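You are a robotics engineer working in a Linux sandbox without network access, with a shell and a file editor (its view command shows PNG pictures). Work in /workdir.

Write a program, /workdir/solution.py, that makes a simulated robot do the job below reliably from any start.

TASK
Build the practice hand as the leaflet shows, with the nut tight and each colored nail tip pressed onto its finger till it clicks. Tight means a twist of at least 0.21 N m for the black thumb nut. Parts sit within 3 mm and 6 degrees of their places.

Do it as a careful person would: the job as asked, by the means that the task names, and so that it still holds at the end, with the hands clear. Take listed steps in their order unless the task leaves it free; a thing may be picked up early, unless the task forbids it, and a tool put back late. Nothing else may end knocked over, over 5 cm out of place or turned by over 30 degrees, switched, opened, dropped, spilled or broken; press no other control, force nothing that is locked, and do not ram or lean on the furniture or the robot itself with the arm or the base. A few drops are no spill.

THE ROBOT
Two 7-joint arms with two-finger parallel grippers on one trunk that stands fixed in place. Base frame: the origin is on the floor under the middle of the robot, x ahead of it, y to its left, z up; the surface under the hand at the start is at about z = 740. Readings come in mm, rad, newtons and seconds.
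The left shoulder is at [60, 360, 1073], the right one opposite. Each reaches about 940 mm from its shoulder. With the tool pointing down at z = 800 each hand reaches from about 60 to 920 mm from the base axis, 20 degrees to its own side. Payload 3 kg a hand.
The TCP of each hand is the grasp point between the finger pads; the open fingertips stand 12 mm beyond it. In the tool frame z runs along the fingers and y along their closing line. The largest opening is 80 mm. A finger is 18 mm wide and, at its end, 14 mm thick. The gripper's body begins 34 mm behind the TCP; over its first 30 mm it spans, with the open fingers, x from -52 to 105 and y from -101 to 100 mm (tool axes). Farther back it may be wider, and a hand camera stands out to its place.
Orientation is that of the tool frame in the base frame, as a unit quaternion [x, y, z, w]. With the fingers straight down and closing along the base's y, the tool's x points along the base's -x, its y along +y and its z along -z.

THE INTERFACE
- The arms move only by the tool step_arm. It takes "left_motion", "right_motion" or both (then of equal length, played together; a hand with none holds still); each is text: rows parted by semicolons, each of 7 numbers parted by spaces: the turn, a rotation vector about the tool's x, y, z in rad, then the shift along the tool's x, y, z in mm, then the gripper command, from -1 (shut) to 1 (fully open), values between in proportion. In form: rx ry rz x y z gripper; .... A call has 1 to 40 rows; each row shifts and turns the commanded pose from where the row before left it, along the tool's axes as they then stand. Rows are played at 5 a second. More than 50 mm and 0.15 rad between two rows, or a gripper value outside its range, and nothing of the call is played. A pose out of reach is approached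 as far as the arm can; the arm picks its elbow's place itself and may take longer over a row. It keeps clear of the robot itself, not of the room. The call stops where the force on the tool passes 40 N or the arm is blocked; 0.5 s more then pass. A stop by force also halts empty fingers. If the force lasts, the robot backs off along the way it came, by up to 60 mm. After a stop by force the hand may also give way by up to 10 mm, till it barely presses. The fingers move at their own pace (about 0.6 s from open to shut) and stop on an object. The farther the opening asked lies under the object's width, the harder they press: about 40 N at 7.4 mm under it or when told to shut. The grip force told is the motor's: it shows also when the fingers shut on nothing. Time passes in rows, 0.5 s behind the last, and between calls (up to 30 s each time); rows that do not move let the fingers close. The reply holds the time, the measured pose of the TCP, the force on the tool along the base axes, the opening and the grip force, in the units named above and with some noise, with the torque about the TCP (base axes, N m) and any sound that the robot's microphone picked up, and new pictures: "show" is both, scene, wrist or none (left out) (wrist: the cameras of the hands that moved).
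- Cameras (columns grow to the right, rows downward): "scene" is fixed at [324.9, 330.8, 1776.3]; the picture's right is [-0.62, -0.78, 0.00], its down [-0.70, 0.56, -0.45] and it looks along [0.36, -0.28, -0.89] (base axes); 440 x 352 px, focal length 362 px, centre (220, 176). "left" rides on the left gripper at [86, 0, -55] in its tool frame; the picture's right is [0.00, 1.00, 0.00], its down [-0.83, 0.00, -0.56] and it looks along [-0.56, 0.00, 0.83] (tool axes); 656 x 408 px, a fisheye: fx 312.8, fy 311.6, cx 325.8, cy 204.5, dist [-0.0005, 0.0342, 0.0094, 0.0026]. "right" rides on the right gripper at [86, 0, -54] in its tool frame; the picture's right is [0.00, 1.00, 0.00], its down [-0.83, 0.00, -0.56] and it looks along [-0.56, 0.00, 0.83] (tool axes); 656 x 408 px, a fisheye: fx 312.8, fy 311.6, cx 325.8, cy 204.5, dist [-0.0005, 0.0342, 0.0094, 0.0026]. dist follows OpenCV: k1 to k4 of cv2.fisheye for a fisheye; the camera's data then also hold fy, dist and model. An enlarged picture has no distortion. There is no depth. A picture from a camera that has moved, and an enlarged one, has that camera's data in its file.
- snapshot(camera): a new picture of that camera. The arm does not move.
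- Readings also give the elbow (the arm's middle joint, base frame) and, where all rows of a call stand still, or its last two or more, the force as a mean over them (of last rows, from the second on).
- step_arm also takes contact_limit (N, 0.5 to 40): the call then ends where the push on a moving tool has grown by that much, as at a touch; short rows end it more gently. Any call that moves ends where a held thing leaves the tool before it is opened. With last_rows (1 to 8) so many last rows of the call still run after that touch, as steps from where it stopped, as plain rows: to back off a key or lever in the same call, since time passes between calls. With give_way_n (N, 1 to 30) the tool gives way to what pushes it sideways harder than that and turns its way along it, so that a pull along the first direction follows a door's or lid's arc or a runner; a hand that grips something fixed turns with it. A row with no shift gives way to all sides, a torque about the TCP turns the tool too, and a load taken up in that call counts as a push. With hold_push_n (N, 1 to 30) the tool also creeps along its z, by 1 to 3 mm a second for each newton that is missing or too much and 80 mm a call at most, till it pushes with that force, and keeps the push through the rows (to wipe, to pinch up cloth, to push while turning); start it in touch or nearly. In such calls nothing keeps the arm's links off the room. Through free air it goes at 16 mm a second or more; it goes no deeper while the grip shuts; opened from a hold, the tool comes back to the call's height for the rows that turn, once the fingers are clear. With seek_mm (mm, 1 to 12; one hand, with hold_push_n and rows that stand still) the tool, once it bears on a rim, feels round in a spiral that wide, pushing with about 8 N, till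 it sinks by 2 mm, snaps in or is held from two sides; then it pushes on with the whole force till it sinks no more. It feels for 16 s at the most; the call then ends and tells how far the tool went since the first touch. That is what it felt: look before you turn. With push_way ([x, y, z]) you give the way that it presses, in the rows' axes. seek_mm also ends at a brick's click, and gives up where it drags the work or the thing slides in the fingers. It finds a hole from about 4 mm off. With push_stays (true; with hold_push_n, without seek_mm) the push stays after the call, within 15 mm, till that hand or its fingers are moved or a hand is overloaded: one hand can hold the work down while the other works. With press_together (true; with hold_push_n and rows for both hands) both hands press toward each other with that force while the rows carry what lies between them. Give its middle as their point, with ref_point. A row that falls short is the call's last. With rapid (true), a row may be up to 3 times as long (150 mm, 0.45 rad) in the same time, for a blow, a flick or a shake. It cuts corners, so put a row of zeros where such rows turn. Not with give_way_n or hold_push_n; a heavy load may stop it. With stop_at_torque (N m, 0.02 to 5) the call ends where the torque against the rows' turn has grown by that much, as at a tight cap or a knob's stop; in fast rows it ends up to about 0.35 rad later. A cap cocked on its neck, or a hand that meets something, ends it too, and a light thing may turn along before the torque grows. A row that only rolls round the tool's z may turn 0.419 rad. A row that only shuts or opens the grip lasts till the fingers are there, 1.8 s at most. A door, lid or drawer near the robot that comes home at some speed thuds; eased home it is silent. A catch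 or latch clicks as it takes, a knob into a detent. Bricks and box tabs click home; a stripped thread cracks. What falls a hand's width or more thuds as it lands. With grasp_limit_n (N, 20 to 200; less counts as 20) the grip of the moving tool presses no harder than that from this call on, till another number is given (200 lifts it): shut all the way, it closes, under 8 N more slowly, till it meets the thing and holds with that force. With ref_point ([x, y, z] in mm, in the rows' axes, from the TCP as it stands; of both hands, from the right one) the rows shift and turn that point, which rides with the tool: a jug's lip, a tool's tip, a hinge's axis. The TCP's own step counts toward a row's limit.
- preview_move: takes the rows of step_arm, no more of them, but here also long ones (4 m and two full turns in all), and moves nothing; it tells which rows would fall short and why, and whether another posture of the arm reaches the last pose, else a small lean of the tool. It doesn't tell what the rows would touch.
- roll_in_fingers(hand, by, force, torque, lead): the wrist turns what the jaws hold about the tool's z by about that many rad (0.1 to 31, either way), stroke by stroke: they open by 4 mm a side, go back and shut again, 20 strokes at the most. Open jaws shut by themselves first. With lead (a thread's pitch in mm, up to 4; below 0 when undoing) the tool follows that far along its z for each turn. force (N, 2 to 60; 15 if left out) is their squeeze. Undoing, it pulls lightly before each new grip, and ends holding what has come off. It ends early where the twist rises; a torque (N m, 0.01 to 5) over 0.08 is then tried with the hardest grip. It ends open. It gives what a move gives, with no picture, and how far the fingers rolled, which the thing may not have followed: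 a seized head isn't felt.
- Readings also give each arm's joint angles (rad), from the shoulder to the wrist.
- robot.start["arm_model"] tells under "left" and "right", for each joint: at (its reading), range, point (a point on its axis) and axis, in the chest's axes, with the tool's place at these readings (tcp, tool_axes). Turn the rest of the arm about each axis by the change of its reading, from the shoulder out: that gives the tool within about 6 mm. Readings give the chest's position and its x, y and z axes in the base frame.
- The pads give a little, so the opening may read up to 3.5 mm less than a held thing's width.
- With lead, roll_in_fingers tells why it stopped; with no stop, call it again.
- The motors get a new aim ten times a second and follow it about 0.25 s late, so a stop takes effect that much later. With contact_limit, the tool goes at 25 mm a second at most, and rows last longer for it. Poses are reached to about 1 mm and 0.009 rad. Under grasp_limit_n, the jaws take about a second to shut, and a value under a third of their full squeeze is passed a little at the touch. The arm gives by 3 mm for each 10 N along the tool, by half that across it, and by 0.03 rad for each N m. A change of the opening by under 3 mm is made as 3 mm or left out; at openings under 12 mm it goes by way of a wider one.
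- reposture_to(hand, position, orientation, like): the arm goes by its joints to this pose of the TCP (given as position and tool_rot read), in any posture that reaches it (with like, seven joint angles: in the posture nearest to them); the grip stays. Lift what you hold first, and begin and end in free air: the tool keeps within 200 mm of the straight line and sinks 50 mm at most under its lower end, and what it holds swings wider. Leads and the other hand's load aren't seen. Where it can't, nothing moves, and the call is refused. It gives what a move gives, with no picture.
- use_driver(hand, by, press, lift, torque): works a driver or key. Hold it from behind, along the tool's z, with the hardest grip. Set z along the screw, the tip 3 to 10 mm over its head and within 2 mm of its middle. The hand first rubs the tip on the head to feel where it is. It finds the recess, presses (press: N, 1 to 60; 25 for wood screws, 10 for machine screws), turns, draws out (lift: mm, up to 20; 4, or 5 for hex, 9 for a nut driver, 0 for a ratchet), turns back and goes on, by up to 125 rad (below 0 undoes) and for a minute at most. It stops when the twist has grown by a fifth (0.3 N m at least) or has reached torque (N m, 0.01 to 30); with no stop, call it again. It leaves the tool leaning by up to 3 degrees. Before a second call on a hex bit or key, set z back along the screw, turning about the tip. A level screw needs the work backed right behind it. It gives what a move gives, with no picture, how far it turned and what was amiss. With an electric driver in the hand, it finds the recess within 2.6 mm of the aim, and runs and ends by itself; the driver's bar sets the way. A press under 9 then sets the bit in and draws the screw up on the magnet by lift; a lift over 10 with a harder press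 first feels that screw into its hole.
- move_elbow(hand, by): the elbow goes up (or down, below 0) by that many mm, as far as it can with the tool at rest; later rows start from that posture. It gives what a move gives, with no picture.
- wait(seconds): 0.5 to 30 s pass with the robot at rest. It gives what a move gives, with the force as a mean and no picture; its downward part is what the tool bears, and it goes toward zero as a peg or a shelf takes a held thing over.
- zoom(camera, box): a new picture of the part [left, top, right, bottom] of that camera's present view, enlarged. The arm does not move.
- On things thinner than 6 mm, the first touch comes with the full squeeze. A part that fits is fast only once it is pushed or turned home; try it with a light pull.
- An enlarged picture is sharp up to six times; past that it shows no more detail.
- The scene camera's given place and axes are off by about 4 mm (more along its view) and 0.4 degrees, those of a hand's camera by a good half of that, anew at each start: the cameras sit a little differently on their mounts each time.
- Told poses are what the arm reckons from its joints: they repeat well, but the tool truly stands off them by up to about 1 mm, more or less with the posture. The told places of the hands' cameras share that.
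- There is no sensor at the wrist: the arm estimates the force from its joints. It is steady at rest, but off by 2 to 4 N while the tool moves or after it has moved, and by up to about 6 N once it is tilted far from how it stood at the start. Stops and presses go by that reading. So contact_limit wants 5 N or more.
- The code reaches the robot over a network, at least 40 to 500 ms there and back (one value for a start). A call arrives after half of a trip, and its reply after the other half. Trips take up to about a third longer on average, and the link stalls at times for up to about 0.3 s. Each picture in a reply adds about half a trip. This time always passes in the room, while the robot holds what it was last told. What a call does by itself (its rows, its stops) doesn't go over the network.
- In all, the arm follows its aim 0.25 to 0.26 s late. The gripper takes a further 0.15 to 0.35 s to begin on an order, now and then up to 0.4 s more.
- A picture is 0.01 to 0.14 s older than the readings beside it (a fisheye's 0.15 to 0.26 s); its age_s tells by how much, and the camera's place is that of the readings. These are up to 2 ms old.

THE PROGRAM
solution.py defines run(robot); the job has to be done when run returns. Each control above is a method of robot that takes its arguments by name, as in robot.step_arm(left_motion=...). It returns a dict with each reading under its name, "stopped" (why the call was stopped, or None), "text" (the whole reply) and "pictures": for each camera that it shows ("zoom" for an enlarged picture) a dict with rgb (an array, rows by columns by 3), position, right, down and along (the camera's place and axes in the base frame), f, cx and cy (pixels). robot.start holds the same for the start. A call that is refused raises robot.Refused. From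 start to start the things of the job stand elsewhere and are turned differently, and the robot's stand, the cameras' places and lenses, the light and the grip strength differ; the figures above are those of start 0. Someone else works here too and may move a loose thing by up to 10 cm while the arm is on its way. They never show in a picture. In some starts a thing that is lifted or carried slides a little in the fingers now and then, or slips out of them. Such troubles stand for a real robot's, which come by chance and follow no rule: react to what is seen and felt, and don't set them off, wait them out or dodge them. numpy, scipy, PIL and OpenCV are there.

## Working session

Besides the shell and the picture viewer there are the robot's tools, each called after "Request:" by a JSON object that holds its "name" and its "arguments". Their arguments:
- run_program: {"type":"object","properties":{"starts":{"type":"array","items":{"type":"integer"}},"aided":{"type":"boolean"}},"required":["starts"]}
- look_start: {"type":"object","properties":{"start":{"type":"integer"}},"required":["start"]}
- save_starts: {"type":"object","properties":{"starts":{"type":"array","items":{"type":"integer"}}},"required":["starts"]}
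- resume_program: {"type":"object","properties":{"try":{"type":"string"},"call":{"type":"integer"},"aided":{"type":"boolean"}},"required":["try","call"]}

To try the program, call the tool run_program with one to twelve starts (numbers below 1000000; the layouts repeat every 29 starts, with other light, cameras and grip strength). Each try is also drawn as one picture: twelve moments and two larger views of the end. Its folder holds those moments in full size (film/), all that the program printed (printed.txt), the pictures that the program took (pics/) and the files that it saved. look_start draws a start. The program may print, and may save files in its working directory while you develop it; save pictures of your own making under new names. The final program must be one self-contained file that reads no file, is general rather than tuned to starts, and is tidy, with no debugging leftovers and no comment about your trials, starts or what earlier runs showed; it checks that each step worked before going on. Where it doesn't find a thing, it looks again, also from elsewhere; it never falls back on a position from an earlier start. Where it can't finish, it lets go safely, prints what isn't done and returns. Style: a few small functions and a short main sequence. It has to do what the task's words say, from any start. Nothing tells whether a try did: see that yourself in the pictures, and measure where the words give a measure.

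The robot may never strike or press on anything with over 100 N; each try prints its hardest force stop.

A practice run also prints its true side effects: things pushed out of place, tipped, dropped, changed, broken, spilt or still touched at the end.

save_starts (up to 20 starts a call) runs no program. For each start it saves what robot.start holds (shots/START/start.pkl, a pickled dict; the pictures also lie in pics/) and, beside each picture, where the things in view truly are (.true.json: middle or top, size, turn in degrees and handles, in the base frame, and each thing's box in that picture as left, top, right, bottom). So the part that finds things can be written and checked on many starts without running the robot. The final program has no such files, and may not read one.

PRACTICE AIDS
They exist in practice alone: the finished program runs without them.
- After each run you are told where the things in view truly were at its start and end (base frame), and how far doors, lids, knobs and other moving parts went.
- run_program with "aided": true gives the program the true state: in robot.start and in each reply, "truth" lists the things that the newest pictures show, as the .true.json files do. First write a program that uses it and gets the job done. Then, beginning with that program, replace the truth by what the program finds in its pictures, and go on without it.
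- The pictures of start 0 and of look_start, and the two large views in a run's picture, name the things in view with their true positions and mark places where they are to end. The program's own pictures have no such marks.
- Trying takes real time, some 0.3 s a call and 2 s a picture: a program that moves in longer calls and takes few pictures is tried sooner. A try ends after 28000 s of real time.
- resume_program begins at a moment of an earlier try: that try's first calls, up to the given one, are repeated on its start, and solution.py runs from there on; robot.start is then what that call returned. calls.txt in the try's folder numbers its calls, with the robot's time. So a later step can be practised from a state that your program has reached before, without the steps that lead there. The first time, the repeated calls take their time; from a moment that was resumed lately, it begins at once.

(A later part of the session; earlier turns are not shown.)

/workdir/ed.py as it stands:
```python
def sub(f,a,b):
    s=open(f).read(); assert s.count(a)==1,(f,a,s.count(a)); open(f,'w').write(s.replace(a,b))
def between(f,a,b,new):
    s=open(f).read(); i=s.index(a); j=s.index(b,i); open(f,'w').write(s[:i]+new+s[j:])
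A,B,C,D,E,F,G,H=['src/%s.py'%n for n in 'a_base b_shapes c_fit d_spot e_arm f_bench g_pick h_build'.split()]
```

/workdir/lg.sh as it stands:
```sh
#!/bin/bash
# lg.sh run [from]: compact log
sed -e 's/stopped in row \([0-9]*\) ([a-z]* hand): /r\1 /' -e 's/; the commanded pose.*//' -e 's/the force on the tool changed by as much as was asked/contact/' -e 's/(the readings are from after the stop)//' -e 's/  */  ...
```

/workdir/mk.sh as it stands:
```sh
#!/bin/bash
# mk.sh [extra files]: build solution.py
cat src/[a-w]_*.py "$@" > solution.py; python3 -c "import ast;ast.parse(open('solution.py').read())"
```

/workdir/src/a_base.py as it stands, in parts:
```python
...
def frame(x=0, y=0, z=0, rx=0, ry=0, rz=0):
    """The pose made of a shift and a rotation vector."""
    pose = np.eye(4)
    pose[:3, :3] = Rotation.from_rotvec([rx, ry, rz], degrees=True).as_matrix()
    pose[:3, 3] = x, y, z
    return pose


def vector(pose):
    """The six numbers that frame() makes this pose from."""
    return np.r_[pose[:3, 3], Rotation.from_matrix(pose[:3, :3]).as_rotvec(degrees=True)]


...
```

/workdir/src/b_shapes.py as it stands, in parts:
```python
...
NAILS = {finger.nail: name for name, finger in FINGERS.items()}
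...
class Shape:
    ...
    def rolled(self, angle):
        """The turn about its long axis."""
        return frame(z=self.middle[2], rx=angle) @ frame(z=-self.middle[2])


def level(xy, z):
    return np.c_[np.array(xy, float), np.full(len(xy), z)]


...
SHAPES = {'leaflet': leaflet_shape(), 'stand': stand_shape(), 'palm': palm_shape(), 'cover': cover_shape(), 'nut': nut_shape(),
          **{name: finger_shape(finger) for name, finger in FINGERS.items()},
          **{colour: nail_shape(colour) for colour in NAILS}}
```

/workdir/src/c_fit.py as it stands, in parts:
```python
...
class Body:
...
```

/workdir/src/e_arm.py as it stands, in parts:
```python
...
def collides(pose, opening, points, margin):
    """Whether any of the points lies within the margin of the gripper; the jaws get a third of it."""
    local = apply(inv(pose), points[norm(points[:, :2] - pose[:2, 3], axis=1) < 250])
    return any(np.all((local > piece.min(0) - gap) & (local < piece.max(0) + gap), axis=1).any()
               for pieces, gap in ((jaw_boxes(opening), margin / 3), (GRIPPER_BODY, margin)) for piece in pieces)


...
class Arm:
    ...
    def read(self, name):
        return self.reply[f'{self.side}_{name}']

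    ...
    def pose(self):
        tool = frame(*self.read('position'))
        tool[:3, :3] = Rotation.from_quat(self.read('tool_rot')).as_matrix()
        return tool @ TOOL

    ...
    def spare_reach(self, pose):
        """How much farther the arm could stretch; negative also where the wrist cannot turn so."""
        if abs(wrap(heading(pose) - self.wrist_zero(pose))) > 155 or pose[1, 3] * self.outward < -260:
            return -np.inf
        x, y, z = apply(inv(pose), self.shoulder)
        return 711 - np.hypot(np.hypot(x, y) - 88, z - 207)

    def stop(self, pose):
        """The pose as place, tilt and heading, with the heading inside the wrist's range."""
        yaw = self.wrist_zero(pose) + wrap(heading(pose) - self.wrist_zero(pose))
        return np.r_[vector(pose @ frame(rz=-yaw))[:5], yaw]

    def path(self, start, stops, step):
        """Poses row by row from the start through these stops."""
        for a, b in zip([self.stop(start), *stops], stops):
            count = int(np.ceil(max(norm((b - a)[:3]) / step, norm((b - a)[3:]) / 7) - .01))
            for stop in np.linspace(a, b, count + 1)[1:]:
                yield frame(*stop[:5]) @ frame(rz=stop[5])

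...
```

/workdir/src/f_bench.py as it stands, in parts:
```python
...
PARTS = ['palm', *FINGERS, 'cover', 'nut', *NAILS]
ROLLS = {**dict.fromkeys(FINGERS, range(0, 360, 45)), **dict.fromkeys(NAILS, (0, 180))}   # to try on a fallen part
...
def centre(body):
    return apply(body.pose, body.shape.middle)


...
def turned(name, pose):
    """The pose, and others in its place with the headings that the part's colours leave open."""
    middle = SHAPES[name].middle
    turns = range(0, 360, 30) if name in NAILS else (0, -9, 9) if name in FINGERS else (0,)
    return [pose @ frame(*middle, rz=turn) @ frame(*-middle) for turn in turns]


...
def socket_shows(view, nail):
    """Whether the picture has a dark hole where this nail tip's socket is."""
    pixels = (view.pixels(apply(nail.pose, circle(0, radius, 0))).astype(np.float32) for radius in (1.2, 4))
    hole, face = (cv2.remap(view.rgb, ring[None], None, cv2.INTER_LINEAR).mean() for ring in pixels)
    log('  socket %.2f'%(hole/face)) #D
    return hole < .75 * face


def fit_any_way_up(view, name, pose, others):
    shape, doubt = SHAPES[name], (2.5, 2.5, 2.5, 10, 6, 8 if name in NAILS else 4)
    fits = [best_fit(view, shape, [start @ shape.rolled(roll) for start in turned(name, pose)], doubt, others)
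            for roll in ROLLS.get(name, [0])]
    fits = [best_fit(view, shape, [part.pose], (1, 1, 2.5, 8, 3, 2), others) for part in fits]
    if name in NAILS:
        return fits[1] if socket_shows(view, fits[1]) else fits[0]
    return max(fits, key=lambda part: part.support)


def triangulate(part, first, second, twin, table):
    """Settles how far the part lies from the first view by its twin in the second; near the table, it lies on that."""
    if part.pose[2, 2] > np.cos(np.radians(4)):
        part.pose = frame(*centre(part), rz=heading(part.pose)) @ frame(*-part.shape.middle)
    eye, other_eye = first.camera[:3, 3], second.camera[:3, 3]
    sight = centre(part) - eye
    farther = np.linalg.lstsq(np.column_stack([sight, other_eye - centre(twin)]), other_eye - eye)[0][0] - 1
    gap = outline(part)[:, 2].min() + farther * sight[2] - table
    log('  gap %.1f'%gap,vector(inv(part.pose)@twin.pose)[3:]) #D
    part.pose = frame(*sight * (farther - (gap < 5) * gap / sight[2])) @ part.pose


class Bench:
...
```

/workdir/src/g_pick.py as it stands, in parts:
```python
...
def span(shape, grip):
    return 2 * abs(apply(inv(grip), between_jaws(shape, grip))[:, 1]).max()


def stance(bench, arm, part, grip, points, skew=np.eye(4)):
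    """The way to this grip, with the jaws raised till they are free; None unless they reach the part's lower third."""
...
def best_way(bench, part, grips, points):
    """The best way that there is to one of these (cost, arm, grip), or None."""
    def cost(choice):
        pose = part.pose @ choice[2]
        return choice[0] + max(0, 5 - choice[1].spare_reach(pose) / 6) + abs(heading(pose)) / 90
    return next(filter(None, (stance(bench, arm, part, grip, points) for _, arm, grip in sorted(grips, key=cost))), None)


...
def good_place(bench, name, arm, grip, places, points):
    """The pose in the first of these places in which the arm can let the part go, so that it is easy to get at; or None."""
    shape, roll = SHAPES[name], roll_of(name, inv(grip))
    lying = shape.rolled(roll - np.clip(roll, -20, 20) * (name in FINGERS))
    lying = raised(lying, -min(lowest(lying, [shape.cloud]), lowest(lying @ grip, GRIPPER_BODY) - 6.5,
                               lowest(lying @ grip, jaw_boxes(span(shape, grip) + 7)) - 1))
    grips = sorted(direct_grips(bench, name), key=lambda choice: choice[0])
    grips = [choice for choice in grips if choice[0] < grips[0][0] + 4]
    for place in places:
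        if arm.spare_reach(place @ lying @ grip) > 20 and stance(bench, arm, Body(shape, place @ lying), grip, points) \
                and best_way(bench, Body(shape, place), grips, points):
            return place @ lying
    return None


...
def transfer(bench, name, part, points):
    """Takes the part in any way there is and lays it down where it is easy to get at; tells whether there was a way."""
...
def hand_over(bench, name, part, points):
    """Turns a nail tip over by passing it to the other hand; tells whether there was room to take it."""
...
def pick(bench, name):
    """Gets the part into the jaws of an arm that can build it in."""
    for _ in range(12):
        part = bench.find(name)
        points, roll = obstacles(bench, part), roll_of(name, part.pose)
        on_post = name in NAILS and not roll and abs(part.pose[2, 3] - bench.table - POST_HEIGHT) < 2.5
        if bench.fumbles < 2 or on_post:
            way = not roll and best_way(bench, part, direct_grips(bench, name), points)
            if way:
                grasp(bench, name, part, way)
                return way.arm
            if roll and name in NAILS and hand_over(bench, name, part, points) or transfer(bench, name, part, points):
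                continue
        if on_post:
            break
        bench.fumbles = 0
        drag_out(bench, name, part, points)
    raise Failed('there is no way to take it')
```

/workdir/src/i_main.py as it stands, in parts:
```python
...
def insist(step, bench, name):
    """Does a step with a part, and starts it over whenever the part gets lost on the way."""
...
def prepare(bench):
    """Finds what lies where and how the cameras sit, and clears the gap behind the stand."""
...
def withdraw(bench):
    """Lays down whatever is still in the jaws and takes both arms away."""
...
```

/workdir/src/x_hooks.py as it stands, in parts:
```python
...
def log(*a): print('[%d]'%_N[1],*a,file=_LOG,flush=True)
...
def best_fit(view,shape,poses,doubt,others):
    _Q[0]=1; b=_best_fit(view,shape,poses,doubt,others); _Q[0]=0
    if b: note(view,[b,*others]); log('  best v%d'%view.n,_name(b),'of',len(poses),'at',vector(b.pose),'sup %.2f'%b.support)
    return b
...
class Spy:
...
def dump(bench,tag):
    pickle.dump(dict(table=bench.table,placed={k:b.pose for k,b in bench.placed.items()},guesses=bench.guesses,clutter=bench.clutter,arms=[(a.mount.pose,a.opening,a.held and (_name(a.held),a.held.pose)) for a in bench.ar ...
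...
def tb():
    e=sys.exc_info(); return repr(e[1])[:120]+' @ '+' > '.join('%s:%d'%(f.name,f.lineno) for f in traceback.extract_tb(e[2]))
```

```bash
cd /workdir; ./lg.sh 029_start19 | grep -v "best v\|fit v\|socket\|gap" | cut -c1-200
```

```text
[0] ===== build_in red
[7] left cl9 t 610.4 [771.9, 294.9, 770.8] F [-0.8, -0.3, 0.8] w 29.5 STOP None {}
[8] TRUTH red mine-true [-0.82 0.43 0.86] yaw 0.3 tilt 0 true [769.0, 295.0, 762.0] -94.0 [758.0, 765.0]
[8] correct [-0.25 0.31 0.73]
[9] left cl7 t 611.9 [771.8, 294.9, 770.7] F [-0.8, -0.3, 0.8] w 29.5 STOP None {}
[12] INJECT red at -146 114 z 793
[13] LOST red it slipped out of the jaws
[20] EXAMINE red [ 518.34 70.95 741.06 5.3 -3.11 -133.7 ] sup 0.99 1.00
[20] TRUTH red mine-true [-0.51 0.67 1.2 ] yaw 2.2 tilt 0 true [523.0, 75.0, 744.0] 134.0 [740.0, 747.0]
[20] DRAG red left pitch 0 side 1 yaw 0 way [-38.64 10.35 0. ] top [522.5 75.66 748.91]
[22] left cl6 t 639.8 [515.7, 75.4, 759.7] F [-2.3, -0.3, 5.3] w 0.0 STOP None {}
[22] touch [ 0.2 -0.26 -1.51]
[23] dragged [-36.5 8.74 -1.61] [2.6, -0.4, 10.6]
[31] EXAMINE red [ 480.59 80.36 740.27 -0. -0. -134.44] sup 0.99 1.00
[31] TRUTH red mine-true [0.12 0.98 0.09] yaw 0.6 tilt 0 true [485.0, 84.0, 744.0] 135.0 [740.0, 747.0]
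[35] left cl9 t 665.9 [483.4, 83.0, 753.9] F [-0.5, -1.4, 0.2] w 30.1 STOP None {}
[36] TRUTH red mine-true [1.31 1.72 0.64] yaw -0.2 tilt 0 true [485.0, 84.0, 744.0] 135.0 [740.0, 747.0]
[41] measure red slid [-0.28 0.02 0.06 -0.05 1.39 -0.1 ] sup 1.00
[41] TRUTH red mine-true [-0.87 0.39 1.46] yaw -0.3 tilt 0 true [583.0, 18.0, 806.0] -112.0 [802.0, 810.0]
[43] left cl9 t 678.4 [583.5, 15.4, 799.0] F [-1.1, -1.1, 1.0] w 13.8 STOP None {}
[44] circled [-0.62 -0.41 2.83 0.12 0.05 0.36] [-1.4, -0.1, 2.0]
[45] left cl7 t 687.0 [583.3, 15.3, 793.8] F [-3.3, 1.0, 7.6] w 13.8 STOP None {}
[45] lower red 1.4 left [-0.69 -0.55 2.53 0.12 0.05 0.36] held [ 2.08 0.01 -13.08 -0.05 1.39 -0.1 ]
[46] left {'hold_push_n': 13} t 689.6 [583.3, 15.2, 793.6] F [-5.5, 1.2, 13.7] w 13.8 STOP None {}
[47] left {'hold_push_n': 18} t 692.3 [583.1, 15.1, 792.7] F [-9.3, 2.5, 16.9] w 13.8 STOP None {'heard': 'snap'}
[51] red OFF [-0.1 -0.65 0.9 -0.23 0.86 -0.01] sup 0.98
[51] TRUTH red mine-true [-0.88 0.56 1.41] yaw -0.5 tilt 0 true [581.0, 16.0, 782.0] -112.0 [779.0, 786.0]
[51] ===== build_in teal
[58] left cl9 t 708.9 [764.5, 159.9, 769.1] F [-0.5, -1.7, 1.5] w 29.8 STOP None {}
[59] TRUTH teal mine-true [-1.27 0.94 0.19] yaw 0.4 tilt 0 true [761.0, 160.0, 762.0] -94.0 [758.0, 765.0]
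[59] correct [-1.31 0.81 1.77]
[60] left cl7 t 710.4 [763.8, 161.1, 771.3] F [-0.1, -2.0, 0.9] w 29.8 STOP None {}
[63] INJECT teal at -78 127 z 798
[64] LOST teal it slipped out of the jaws
[71] EXAMINE teal [648.6 104.78 740.27 0. 0. -64.62] sup 0.97 0.96
[71] TRUTH teal mine-true [-0.17 0.63 0.09] yaw 0.4 tilt 0 true [646.0, 110.0, 744.0] -155.0 [740.0, 747.0]
[75] left cl9 t 737.0 [647.6, 107.6, 753.7] F [-0.5, -1.5, 1.0] w 29.5 STOP None {}
[76] TRUTH teal mine-true [0.11 1.08 0.56] yaw -0.1 tilt 0 true [646.0, 110.0, 744.0] -155.0 [740.0, 747.0]
[81] measure teal slid [-0.04 0.19 0.34 -0.2 1.1 -0.43] sup 1.00
[81] TRUTH teal mine-true [0.2 1.7 1.26] yaw 0.7 tilt 2 true [658.0, 48.0, 807.0] -150.0 [803.0, 811.0]
[83] left cl9 t 746.5 [657.6, 47.1, 799.5] F [-0.1, -1.4, -0.1] w 14.1 STOP None {}
[84] circled [-0.06 0.44 2.39 0.05 -0.2 -0.17] [-0.1, -1.3, 0.2]
[85] left cl7 t 755.1 [657.6, 47.1, 793.0] F [-2.0, -0.2, 4.5] w 14.1 STOP None {}
[85] lower teal 1.4 left [ 0.41 0.47 1.37 -0.05 -0.25 -0.17] held [ 2.53 0.15 -12.68 -0.2 1.1 -0.43]
[86] left {'hold_push_n': 13} t 757.8 [658.2, 47.5, 792.6] F [-3.2, 1.0, 12.6] w 14.1 STOP None {}
[87] left {'hold_push_n': 18} t 760.4 [658.3, 47.9, 791.5] F [-8.8, 5.1, 17.6] w 14.2 STOP None {'heard': 'snap'}
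[91] teal OFF [-0.11 0.8 0.6 0.05 0.9 1.1 ] sup 0.94
[91] TRUTH teal mine-true [-0.51 1.86 1.7 ] yaw 1.5 tilt 0 true [656.0, 49.0, 782.0] -149.0 [779.0, 786.0]
[91] ===== build_in orange
[98] left cl9 t 779.0 [768.3, 249.7, 771.2] F [-0.2, -1.2, -0.1] w 29.5 STOP None {}
[99] TRUTH orange mine-true [-0.54 0.59 0.88] yaw 0.3 tilt 0 true [766.0, 250.0, 762.0] -94.0 [758.0, 765.0]
[102] INJECT orange at -152 78 z 810
[103] LOST orange it slipped out of the jaws
[110] EXAMINE orange [542.74 39.46 740.27 0. 0. 41.91] sup 0.98 0.99
[110] TRUTH orange mine-true [-0.07 -0.86 0.09] yaw -1.1 tilt 0 true [538.0, 36.0, 744.0] -47.0 [740.0, 747.0]
[110] DRAG orange left pitch 0 side 1 yaw 0 way [-40. 0. 0.] top [537.92 35.14 747.83]
[112] left cl6 t 805.8 [531.8, 34.2, 759.9] F [-2.0, -1.1, 1.2] w 0.0 STOP r10 contact
[112] touch [ 0.88 -0.94 -0.23]
[113] dragged [-39.92 -1.14 -2.43] [-0.2, -1.1, 0.7]
[121] EXAMINE orange [512.59 40.24 743.21 0.37 -9.09 47.88] sup 0.93 0.92
[121] TRUTH orange mine-true [-2.21 0.2 2.07] yaw 6.0 tilt 0 true [510.0, 35.0, 744.0] -48.0 [740.0, 747.0]
[125] left cl9 t 828.5 [509.5, 36.2, 756.1] F [-0.5, -1.0, 1.1] w 29.2 STOP None {}
[126] TRUTH orange mine-true [-0.59 0.42 1.89] yaw -0.5 tilt 0 true [510.0, 35.0, 744.0] -48.0 [740.0, 747.0]
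[126] correct [ 1.29 0.9 -0.13]
[127] left cl7 t 830.0 [510.7, 37.1, 756.2] F [0.0, -0.8, 0.5] w 29.2 STOP None {}
[132] measure orange slid [-0.98 -0.03 0.41 0.16 3.76 0.34] sup 0.96
[132] TRUTH orange mine-true [-1.23 0.13 2.36] yaw -0.3 tilt 8 true [594.0, -96.0, 808.0] -63.0 [802.0, 813.0]
[134] left cl9 t 841.6 [598.7, -96.5, 799.1] F [-1.1, -1.0, 0.6] w 13.3 STOP None {}
[135] circled [ 1.16 -2.1 6.16 -0. -0.04 -0.05] [-1.6, -1.4, 6.3]
[136] left cl7 t 850.4 [599.7, -97.9, 798.3] F [-0.8, -1.0, 0.8] w 13.3 STOP r3 contact
[136] lower orange 1.4 left [ 1.24 -2.36 6.15 -0.03 -0.16 -0.05] held [ 1.49 0. -13.49 0.16 3.76 0.34]
[137] left {'hold_push_n': 13} t 853.0 [600.5, -99.2, 798.3] F [-3.8, 0.2, 12.3] w 13.3 STOP None {}
[138] left {'hold_push_n': 18} t 855.7 [601.7, -100.0, 797.3] F [-1.8, -0.7, 13.3] w 13.5 STOP None {}
[139] left {'hold_push_n': 22} t 858.3 [602.1, -101.0, 793.4] F [-0.9, 3.9, 27.3] w 13.9 STOP None {}
[140] LOST orange it does not go in
[140] ASIDE orange [ 590.06 -185.05 740.83 0. 0. 30. ] roll 0 drop 0.6
[142] left cl6 t 866.0 [588.2, -186.4, 753.3] F [0.1, -1.1, 1.3] w 13.9 STOP r9 contact
[145] ELBOW left [-12.9, 460.1, 1375.0] [0.543, -0.571, -0.62, 2.473, -0.346, 1.173, 0.143]
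[146] now [48.0, 175.9, 1342.1] [-1.159, -0.742, 0.859, 2.454, 0.569, 1.278, -0.63] [458.3, 420.9, 1090.9] None
[153] EXAMINE orange [ 591.81 -185.73 740.27 0. 0. 27.99] sup 1.00 0.99
[153] TRUTH orange mine-true [-0.91 -0.77 0.09] yaw -0.0 tilt 0 true [587.0, -188.0, 744.0] -62.0 [740.0, 747.0]
[157] right cl9 t 894.5 [588.9, -186.9, 754.8] F [0.9, 0.7, 1.0] w 29.4 STOP None {}
[158] TRUTH orange mine-true [-1.3 -0.67 0.49] yaw 0.2 tilt 0 true [587.0, -188.0, 744.0] -62.0 [740.0, 747.0]
[163] measure orange slid [-0.16 -0.04 0.25 -0.04 0.76 0.03] sup 1.00
[163] TRUTH orange mine-true [-0.83 -0.89 0.91] yaw -0.1 tilt 2 true [595.0, -97.0, 808.0] -63.0 [804.0, 812.0]
[165] right cl9 t 904.1 [597.3, -96.8, 799.3] F [1.7, 0.8, 1.3] w 13.5 STOP None {}
[166] circled [-0.07 0.03 2.36 0.19 0.03 -0.13] [-1.5, -1.4, 2.3]
[167] right cl7 t 912.5 [597.1, -96.9, 794.2] F [-2.5, -1.6, 8.1] w 13.5 STOP None {}
[167] lower orange 1.9 left [-0.12 0.16 2.06 0.05 -0.05 -0.12] held [ 2.55 -0.04 -13.91 -0.04 0.76 0.03]
[168] right {'hold_push_n': 13} t 915.1 [597.0, -96.9, 793.7] F [-4.3, -2.7, 12.7] w 13.5 STOP None {}
[169] right {'hold_push_n': 18} t 917.8 [596.8, -97.0, 792.6] F [-7.0, -4.2, 18.2] w 13.7 STOP None {'heard': 'snap'}
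[173] orange OFF [ 0.08 -0.11 0.58 0.04 1.42 0.23] sup 1.00
[173] TRUTH orange mine-true [-0.93 -0.63 1.03] yaw 0.2 tilt 0 true [595.0, -98.0, 782.0] -63.0 [779.0, 786.0]
[173] ===== build_in purple
[181] left cl9 t 939.6 [760.7, 115.3, 771.5] F [-1.1, -0.7, -0.3] w 29.8 STOP None {}
[182] TRUTH purple mine-true [-1.04 1. -0.52] yaw 0.5 tilt 0 true [758.0, 115.0, 762.0] -94.0 [758.0, 765.0]
[182] correct [-0.27 0.49 -1.34]
[183] left cl7 t 941.2 [760.8, 116.3, 769.3] F [-1.0, -0.9, -0.3] w 29.8 STOP None {}
[186] INJECT purple at -15 122 z 809
[187] LOST purple it slipped out of the jaws
[194] EXAMINE purple [627.65 111.74 740.27 0. 0. 155.92] sup 1.00 0.96
[194] TRUTH purple mine-true [-0.44 0.09 0.09] yaw -0.1 tilt 0 true [634.0, 109.0, 744.0] 66.0 [740.0, 747.0]
[194] DRAG purple left pitch 0 side 1 yaw 0 way [ 0. 40. 0.] top [633.56 109.08 747.83]
[196] left cl6 t 965.0 [627.2, 108.4, 759.1] F [-1.1, -0.7, 1.7] w 0.0 STOP r11 contact
[196] touch [ 0.64 -0.68 -1.03]
[197] dragged [ 1.24 40.12 -1.23] [-2.6, -3.4, 6.7]
[205] EXAMINE purple [629.71 144.7 740.27 0. 0. 154.76] sup 0.97 0.97
[205] TRUTH purple mine-true [-0.44 -0.06 0.09] yaw 0.8 tilt 0 true [636.0, 142.0, 744.0] 64.0 [740.0, 747.0]
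[209] left cl9 t 992.6 [634.2, 143.6, 753.2] F [-1.6, -1.6, 0.5] w 29.7 STOP None {}
[210] TRUTH purple mine-true [ 0.9 -0.26 -0.48] yaw 0.6 tilt 0 true [636.0, 142.0, 744.0] 64.0 [740.0, 747.0]
[215] measure purple slid [-0.17 -0.01 0.53 -0.12 1. -0.04] sup 1.00
[215] TRUTH purple mine-true [0.05 0.26 0.12] yaw -0.7 tilt 2 true [575.0, -66.0, 809.0] -79.0 [805.0, 813.0]
[217] left cl9 t 1008.3 [578.0, -63.2, 799.1] F [0.0, -1.1, 0.3] w 14.1 STOP None {}
[218] circled [-0.58 0.53 2.64 -0.04 0.14 0.29] [-0.5, -1.7, -0.2]
[219] left cl7 t 1016.9 [577.2, -63.1, 792.3] F [-0.7, -1.6, 2.4] w 14.1 STOP None {}
[219] lower purple 1.4 left [-0.79 0.66 0.64 -0.05 0.03 0.29] held [ 2.94 -0.02 -13.03 -0.12 1. -0.04]
[220] left {'hold_push_n': 13} t 1019.5 [577.9, -63.8, 791.2] F [-2.6, 0.6, 11.9] w 14.1 STOP None {'heard': 'snap'}
[224] purple OFF [-0.85 -0.23 0.32 -0.05 0.76 0.86] sup 0.98
[224] TRUTH purple mine-true [-0.7 0.31 0.65] yaw -0.5 tilt 0 true [575.0, -65.0, 782.0] -78.0 [779.0, 786.0]
[224] ===== build_in pink
[231] left cl9 t 1037.8 [764.8, 204.7, 771.8] F [-1.4, -1.8, -0.6] w 30.1 STOP None {}
[232] TRUTH pink mine-true [-1.82 0.62 -0.1 ] yaw 0.4 tilt 0 true [764.0, 205.0, 762.0] -94.0 [758.0, 765.0]
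[232] correct [ 0.85 0.7 -1.22]
[233] left cl7 t 1039.3 [765.5, 206.3, 770.8] F [-1.5, -2.1, -0.2] w 30.1 STOP None {}
[236] INJECT pink at -150 -25 z 809
[237] LOST pink it slipped out of the jaws
[238] ELBOW left [34.0, 200.0, 1356.0] [-1.044, -0.675, 0.777, 2.477, 0.492, 1.222, -0.564]
[239] now [46.0, 175.0, 1342.0] [-1.15, -0.747, 0.855, 2.466, 0.571, 1.269, -0.634] [455.9, 420.8, 1088.2] None
[246] EXAMINE pink [515.28 -49.36 747.92 149.58 97.75 -1.09] sup 0.92 0.98
[246] TRUTH pink mine-true [-0.31 -1.38 0.24] yaw 57.9 tilt 180 true [513.0, -54.0, 744.0] 156.0 [740.0, 747.0]
[246] DRAG pink left pitch 0 side 1 yaw 0 way [-40. 0. 0.] top [512.7 -55.39 748.22]
[249] left cl6 t 1077.1 [506.4, -55.9, 759.3] F [-0.9, -1.5, 1.8] w 0.0 STOP r10 contact
[249] touch [ 0.7 -0.51 -1.22]
[250] dragged [-39.3 -1.01 -1.42] [-0.9, -0.7, 5.7]
[252] ELBOW left [38.1, 201.9, 1358.0] [-1.056, -0.663, 0.789, 2.457, 0.485, 1.227, -0.562]
[253] now [48.1, 179.1, 1345.1] [-1.154, -0.73, 0.86, 2.45, 0.559, 1.269, -0.627] [459.9, 420.6, 1090.0] None
[260] EXAMINE pink [474.96 -49.05 747.92 149.84 97.39 -0.65] sup 0.97 0.98
[260] TRUTH pink mine-true [-0.64 -1.05 0.21] yaw 78.5 tilt 180 true [473.0, -54.0, 744.0] 156.0 [740.0, 747.0]
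[260] TRANSFER pink right roll 180 grip [ -3.37 0. -4.84 -179.94 -0. 4.71] there [ 0.1 -0.04 3. -0. 0. 0. ] open 30
[264] right cl9 t 1106.9 [473.1, -53.2, 757.1] F [-0.1, -1.2, 1.6] w 30.0 STOP None {}
[265] TRUTH pink mine-true [-0.85 -2.14 0.67] yaw 78.3 tilt 180 true [473.0, -54.0, 744.0] 156.0 [740.0, 747.0]
[265] correct [ 0.24 0.11 -0.82]
[266] right cl7 t 1108.4 [474.2, -53.2, 756.3] F [0.1, -0.5, 1.2] w 30.0 STOP None {}
[268] EXC Failed('there is no room to lay it down') @ run:1517 > insist:1386 > build_in:1357 > pick:1229 > transfer:1153 > set_aside:1124
```

```bash
cd /workdir; cat > e1.py <<'E'
from ed import *
between(F,"def fit_any_way_up(","    eye, other_eye",'''def fit_any_way_up(view, name, pose, others):
    """The part near this pose, however it has rolled; one that seems nearly level is taken to be level."""
    shape, doubt = SHAPES[name], (2.5, 2.5, 2.5, 10, 6, 8 if name in NAILS else 4)
    fits = [best_fit(view, shape, [start @ shape.rolled(roll) for start in turned(name, pose)], doubt, others)
            for roll in ROLLS.get(name, [0])]
    fits = [best_fit(view, shape, [part.pose], (1, 1, 2.5, 8, 3, 2), others) for part in fits]
    part = fits[socket_shows(view, fits[1])] if name in NAILS else max(fits, key=lambda part: part.support)
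    tilt = np.degrees(np.cross(part.pose[:3, 2], (0, 0, np.sign(part.pose[2, 2]))))
    if norm(tilt) > (14 if name in NAILS else 4):
        return part
    flat = frame(*centre(part), *tilt) @ frame(*-centre(part)) @ part.pose
    return best_fit(view, shape, [flat], (1, 1, 2.5, .01, .01, 2), others)


def triangulate(part, first, second, twin, table):
    """Settles how far the part lies from the first view by its twin in the second; near the table, it lies on that."""
''')
sub(F,"    return hole < .75 * face","    return bool(hole < .75 * face)")
sub(G,"""    grips = [choice for choice in grips if choice[0] < grips[0][0] + 4]
    for place in places:
        if arm.spare_reach(place @ lying @ grip) > 20 and stance(bench, arm, Body(shape, place @ lying), grip, points) \\
                and best_way(bench, Body(shape, place), grips, points):
""","""    grips = [choice for choice in grips if choice[0] < grips[0][0] + 4]
    for place in places:
        there = place @ lying @ grip
        if arm.spare_reach(there) > 20 and not collides(there, span(shape, grip) + 14, points, 5) \\
                and best_way(bench, Body(shape, place), grips, points):
""")
sub(G,"            if roll and name in NAILS and hand_over(bench, name, part, points) or transfer(bench, name, part, points):",
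      "            if (hand_over if roll and name in NAILS else transfer)(bench, name, part, points):")
E
python3 e1.py
cat > src/y_fault.py <<'E'
# dev only: lets parts fall on purpose, to practise the recovery
_line_up=line_up; _RNG=[None]; _CUT=[None]; _LEFT={}; _move=Arm.move
def line_up(bench,arm,name):
    if _RNG[0] is None:
        _RNG[0]=np.random.default_rng(SEED+int(abs(arm.robot.start['left_position'][0]+arm.robot.start['right_position'][1])*10))
        _LEFT.update({n:int(_RNG[0].random()<CHANCE(n)) for n in PARTS})
    if _LEFT.get(name,0)>0: _LEFT[name]-=1; _CUT[0]=(name,_RNG[0].uniform(*RANGE))
    try: return _line_up(bench,arm,name)
    finally: _CUT[0]=None
def _cut_move(arm,*poses,**kw):
    if _CUT[0] and arm.held and len(poses)>4:
        (name,far),_CUT[0]=_CUT[0],None
        fine=[poses[0]]+list(arm.path(poses[0],[arm.stop(p) for p in poses[1:]],4))
        ok=[k for k,p in enumerate(fine) if norm((p-fine[-1])[:2,3])>far]
        if ok:
            n=max(k for k,p in enumerate(poses) if k==0 or norm((p-fine[-1])[:2,3])>far)
            _move(arm,*poses[:n+1],fine[ok[-1]],**kw); log('INJECT',name,'far %.0f'%far,vector(arm.pose@arm.held.pose))
            arm.opening=min(80,arm.read('width')+25); _move(arm,*fine[ok[-1]+1:ok[-1]+5],step=4)
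    return _move(arm,*poses,**kw)
Arm.move=_cut_move
E
cat > src/y_exp.py <<'E'
SEED=1; RANGE=(5,110); CHANCE=lambda n: .6 if n in NAILS else .35
_run2=run
def run(robot):
    bench=Bench(Spy(robot))
    try:
        prepare(bench)
        for name in PARTS:
            try: insist(build_in,bench,name); dump(bench,name)
            except Failed:
                log('EXC',tb()); print('FAILED',name,tb())
                if name not in NAILS: break
    finally: withdraw(bench)
E
./mk.sh src/x_hooks.py src/y_fault.py src/y_exp.py; mkdir -p old/src030; cp src/* old/src030
```

```text
(no output)
```

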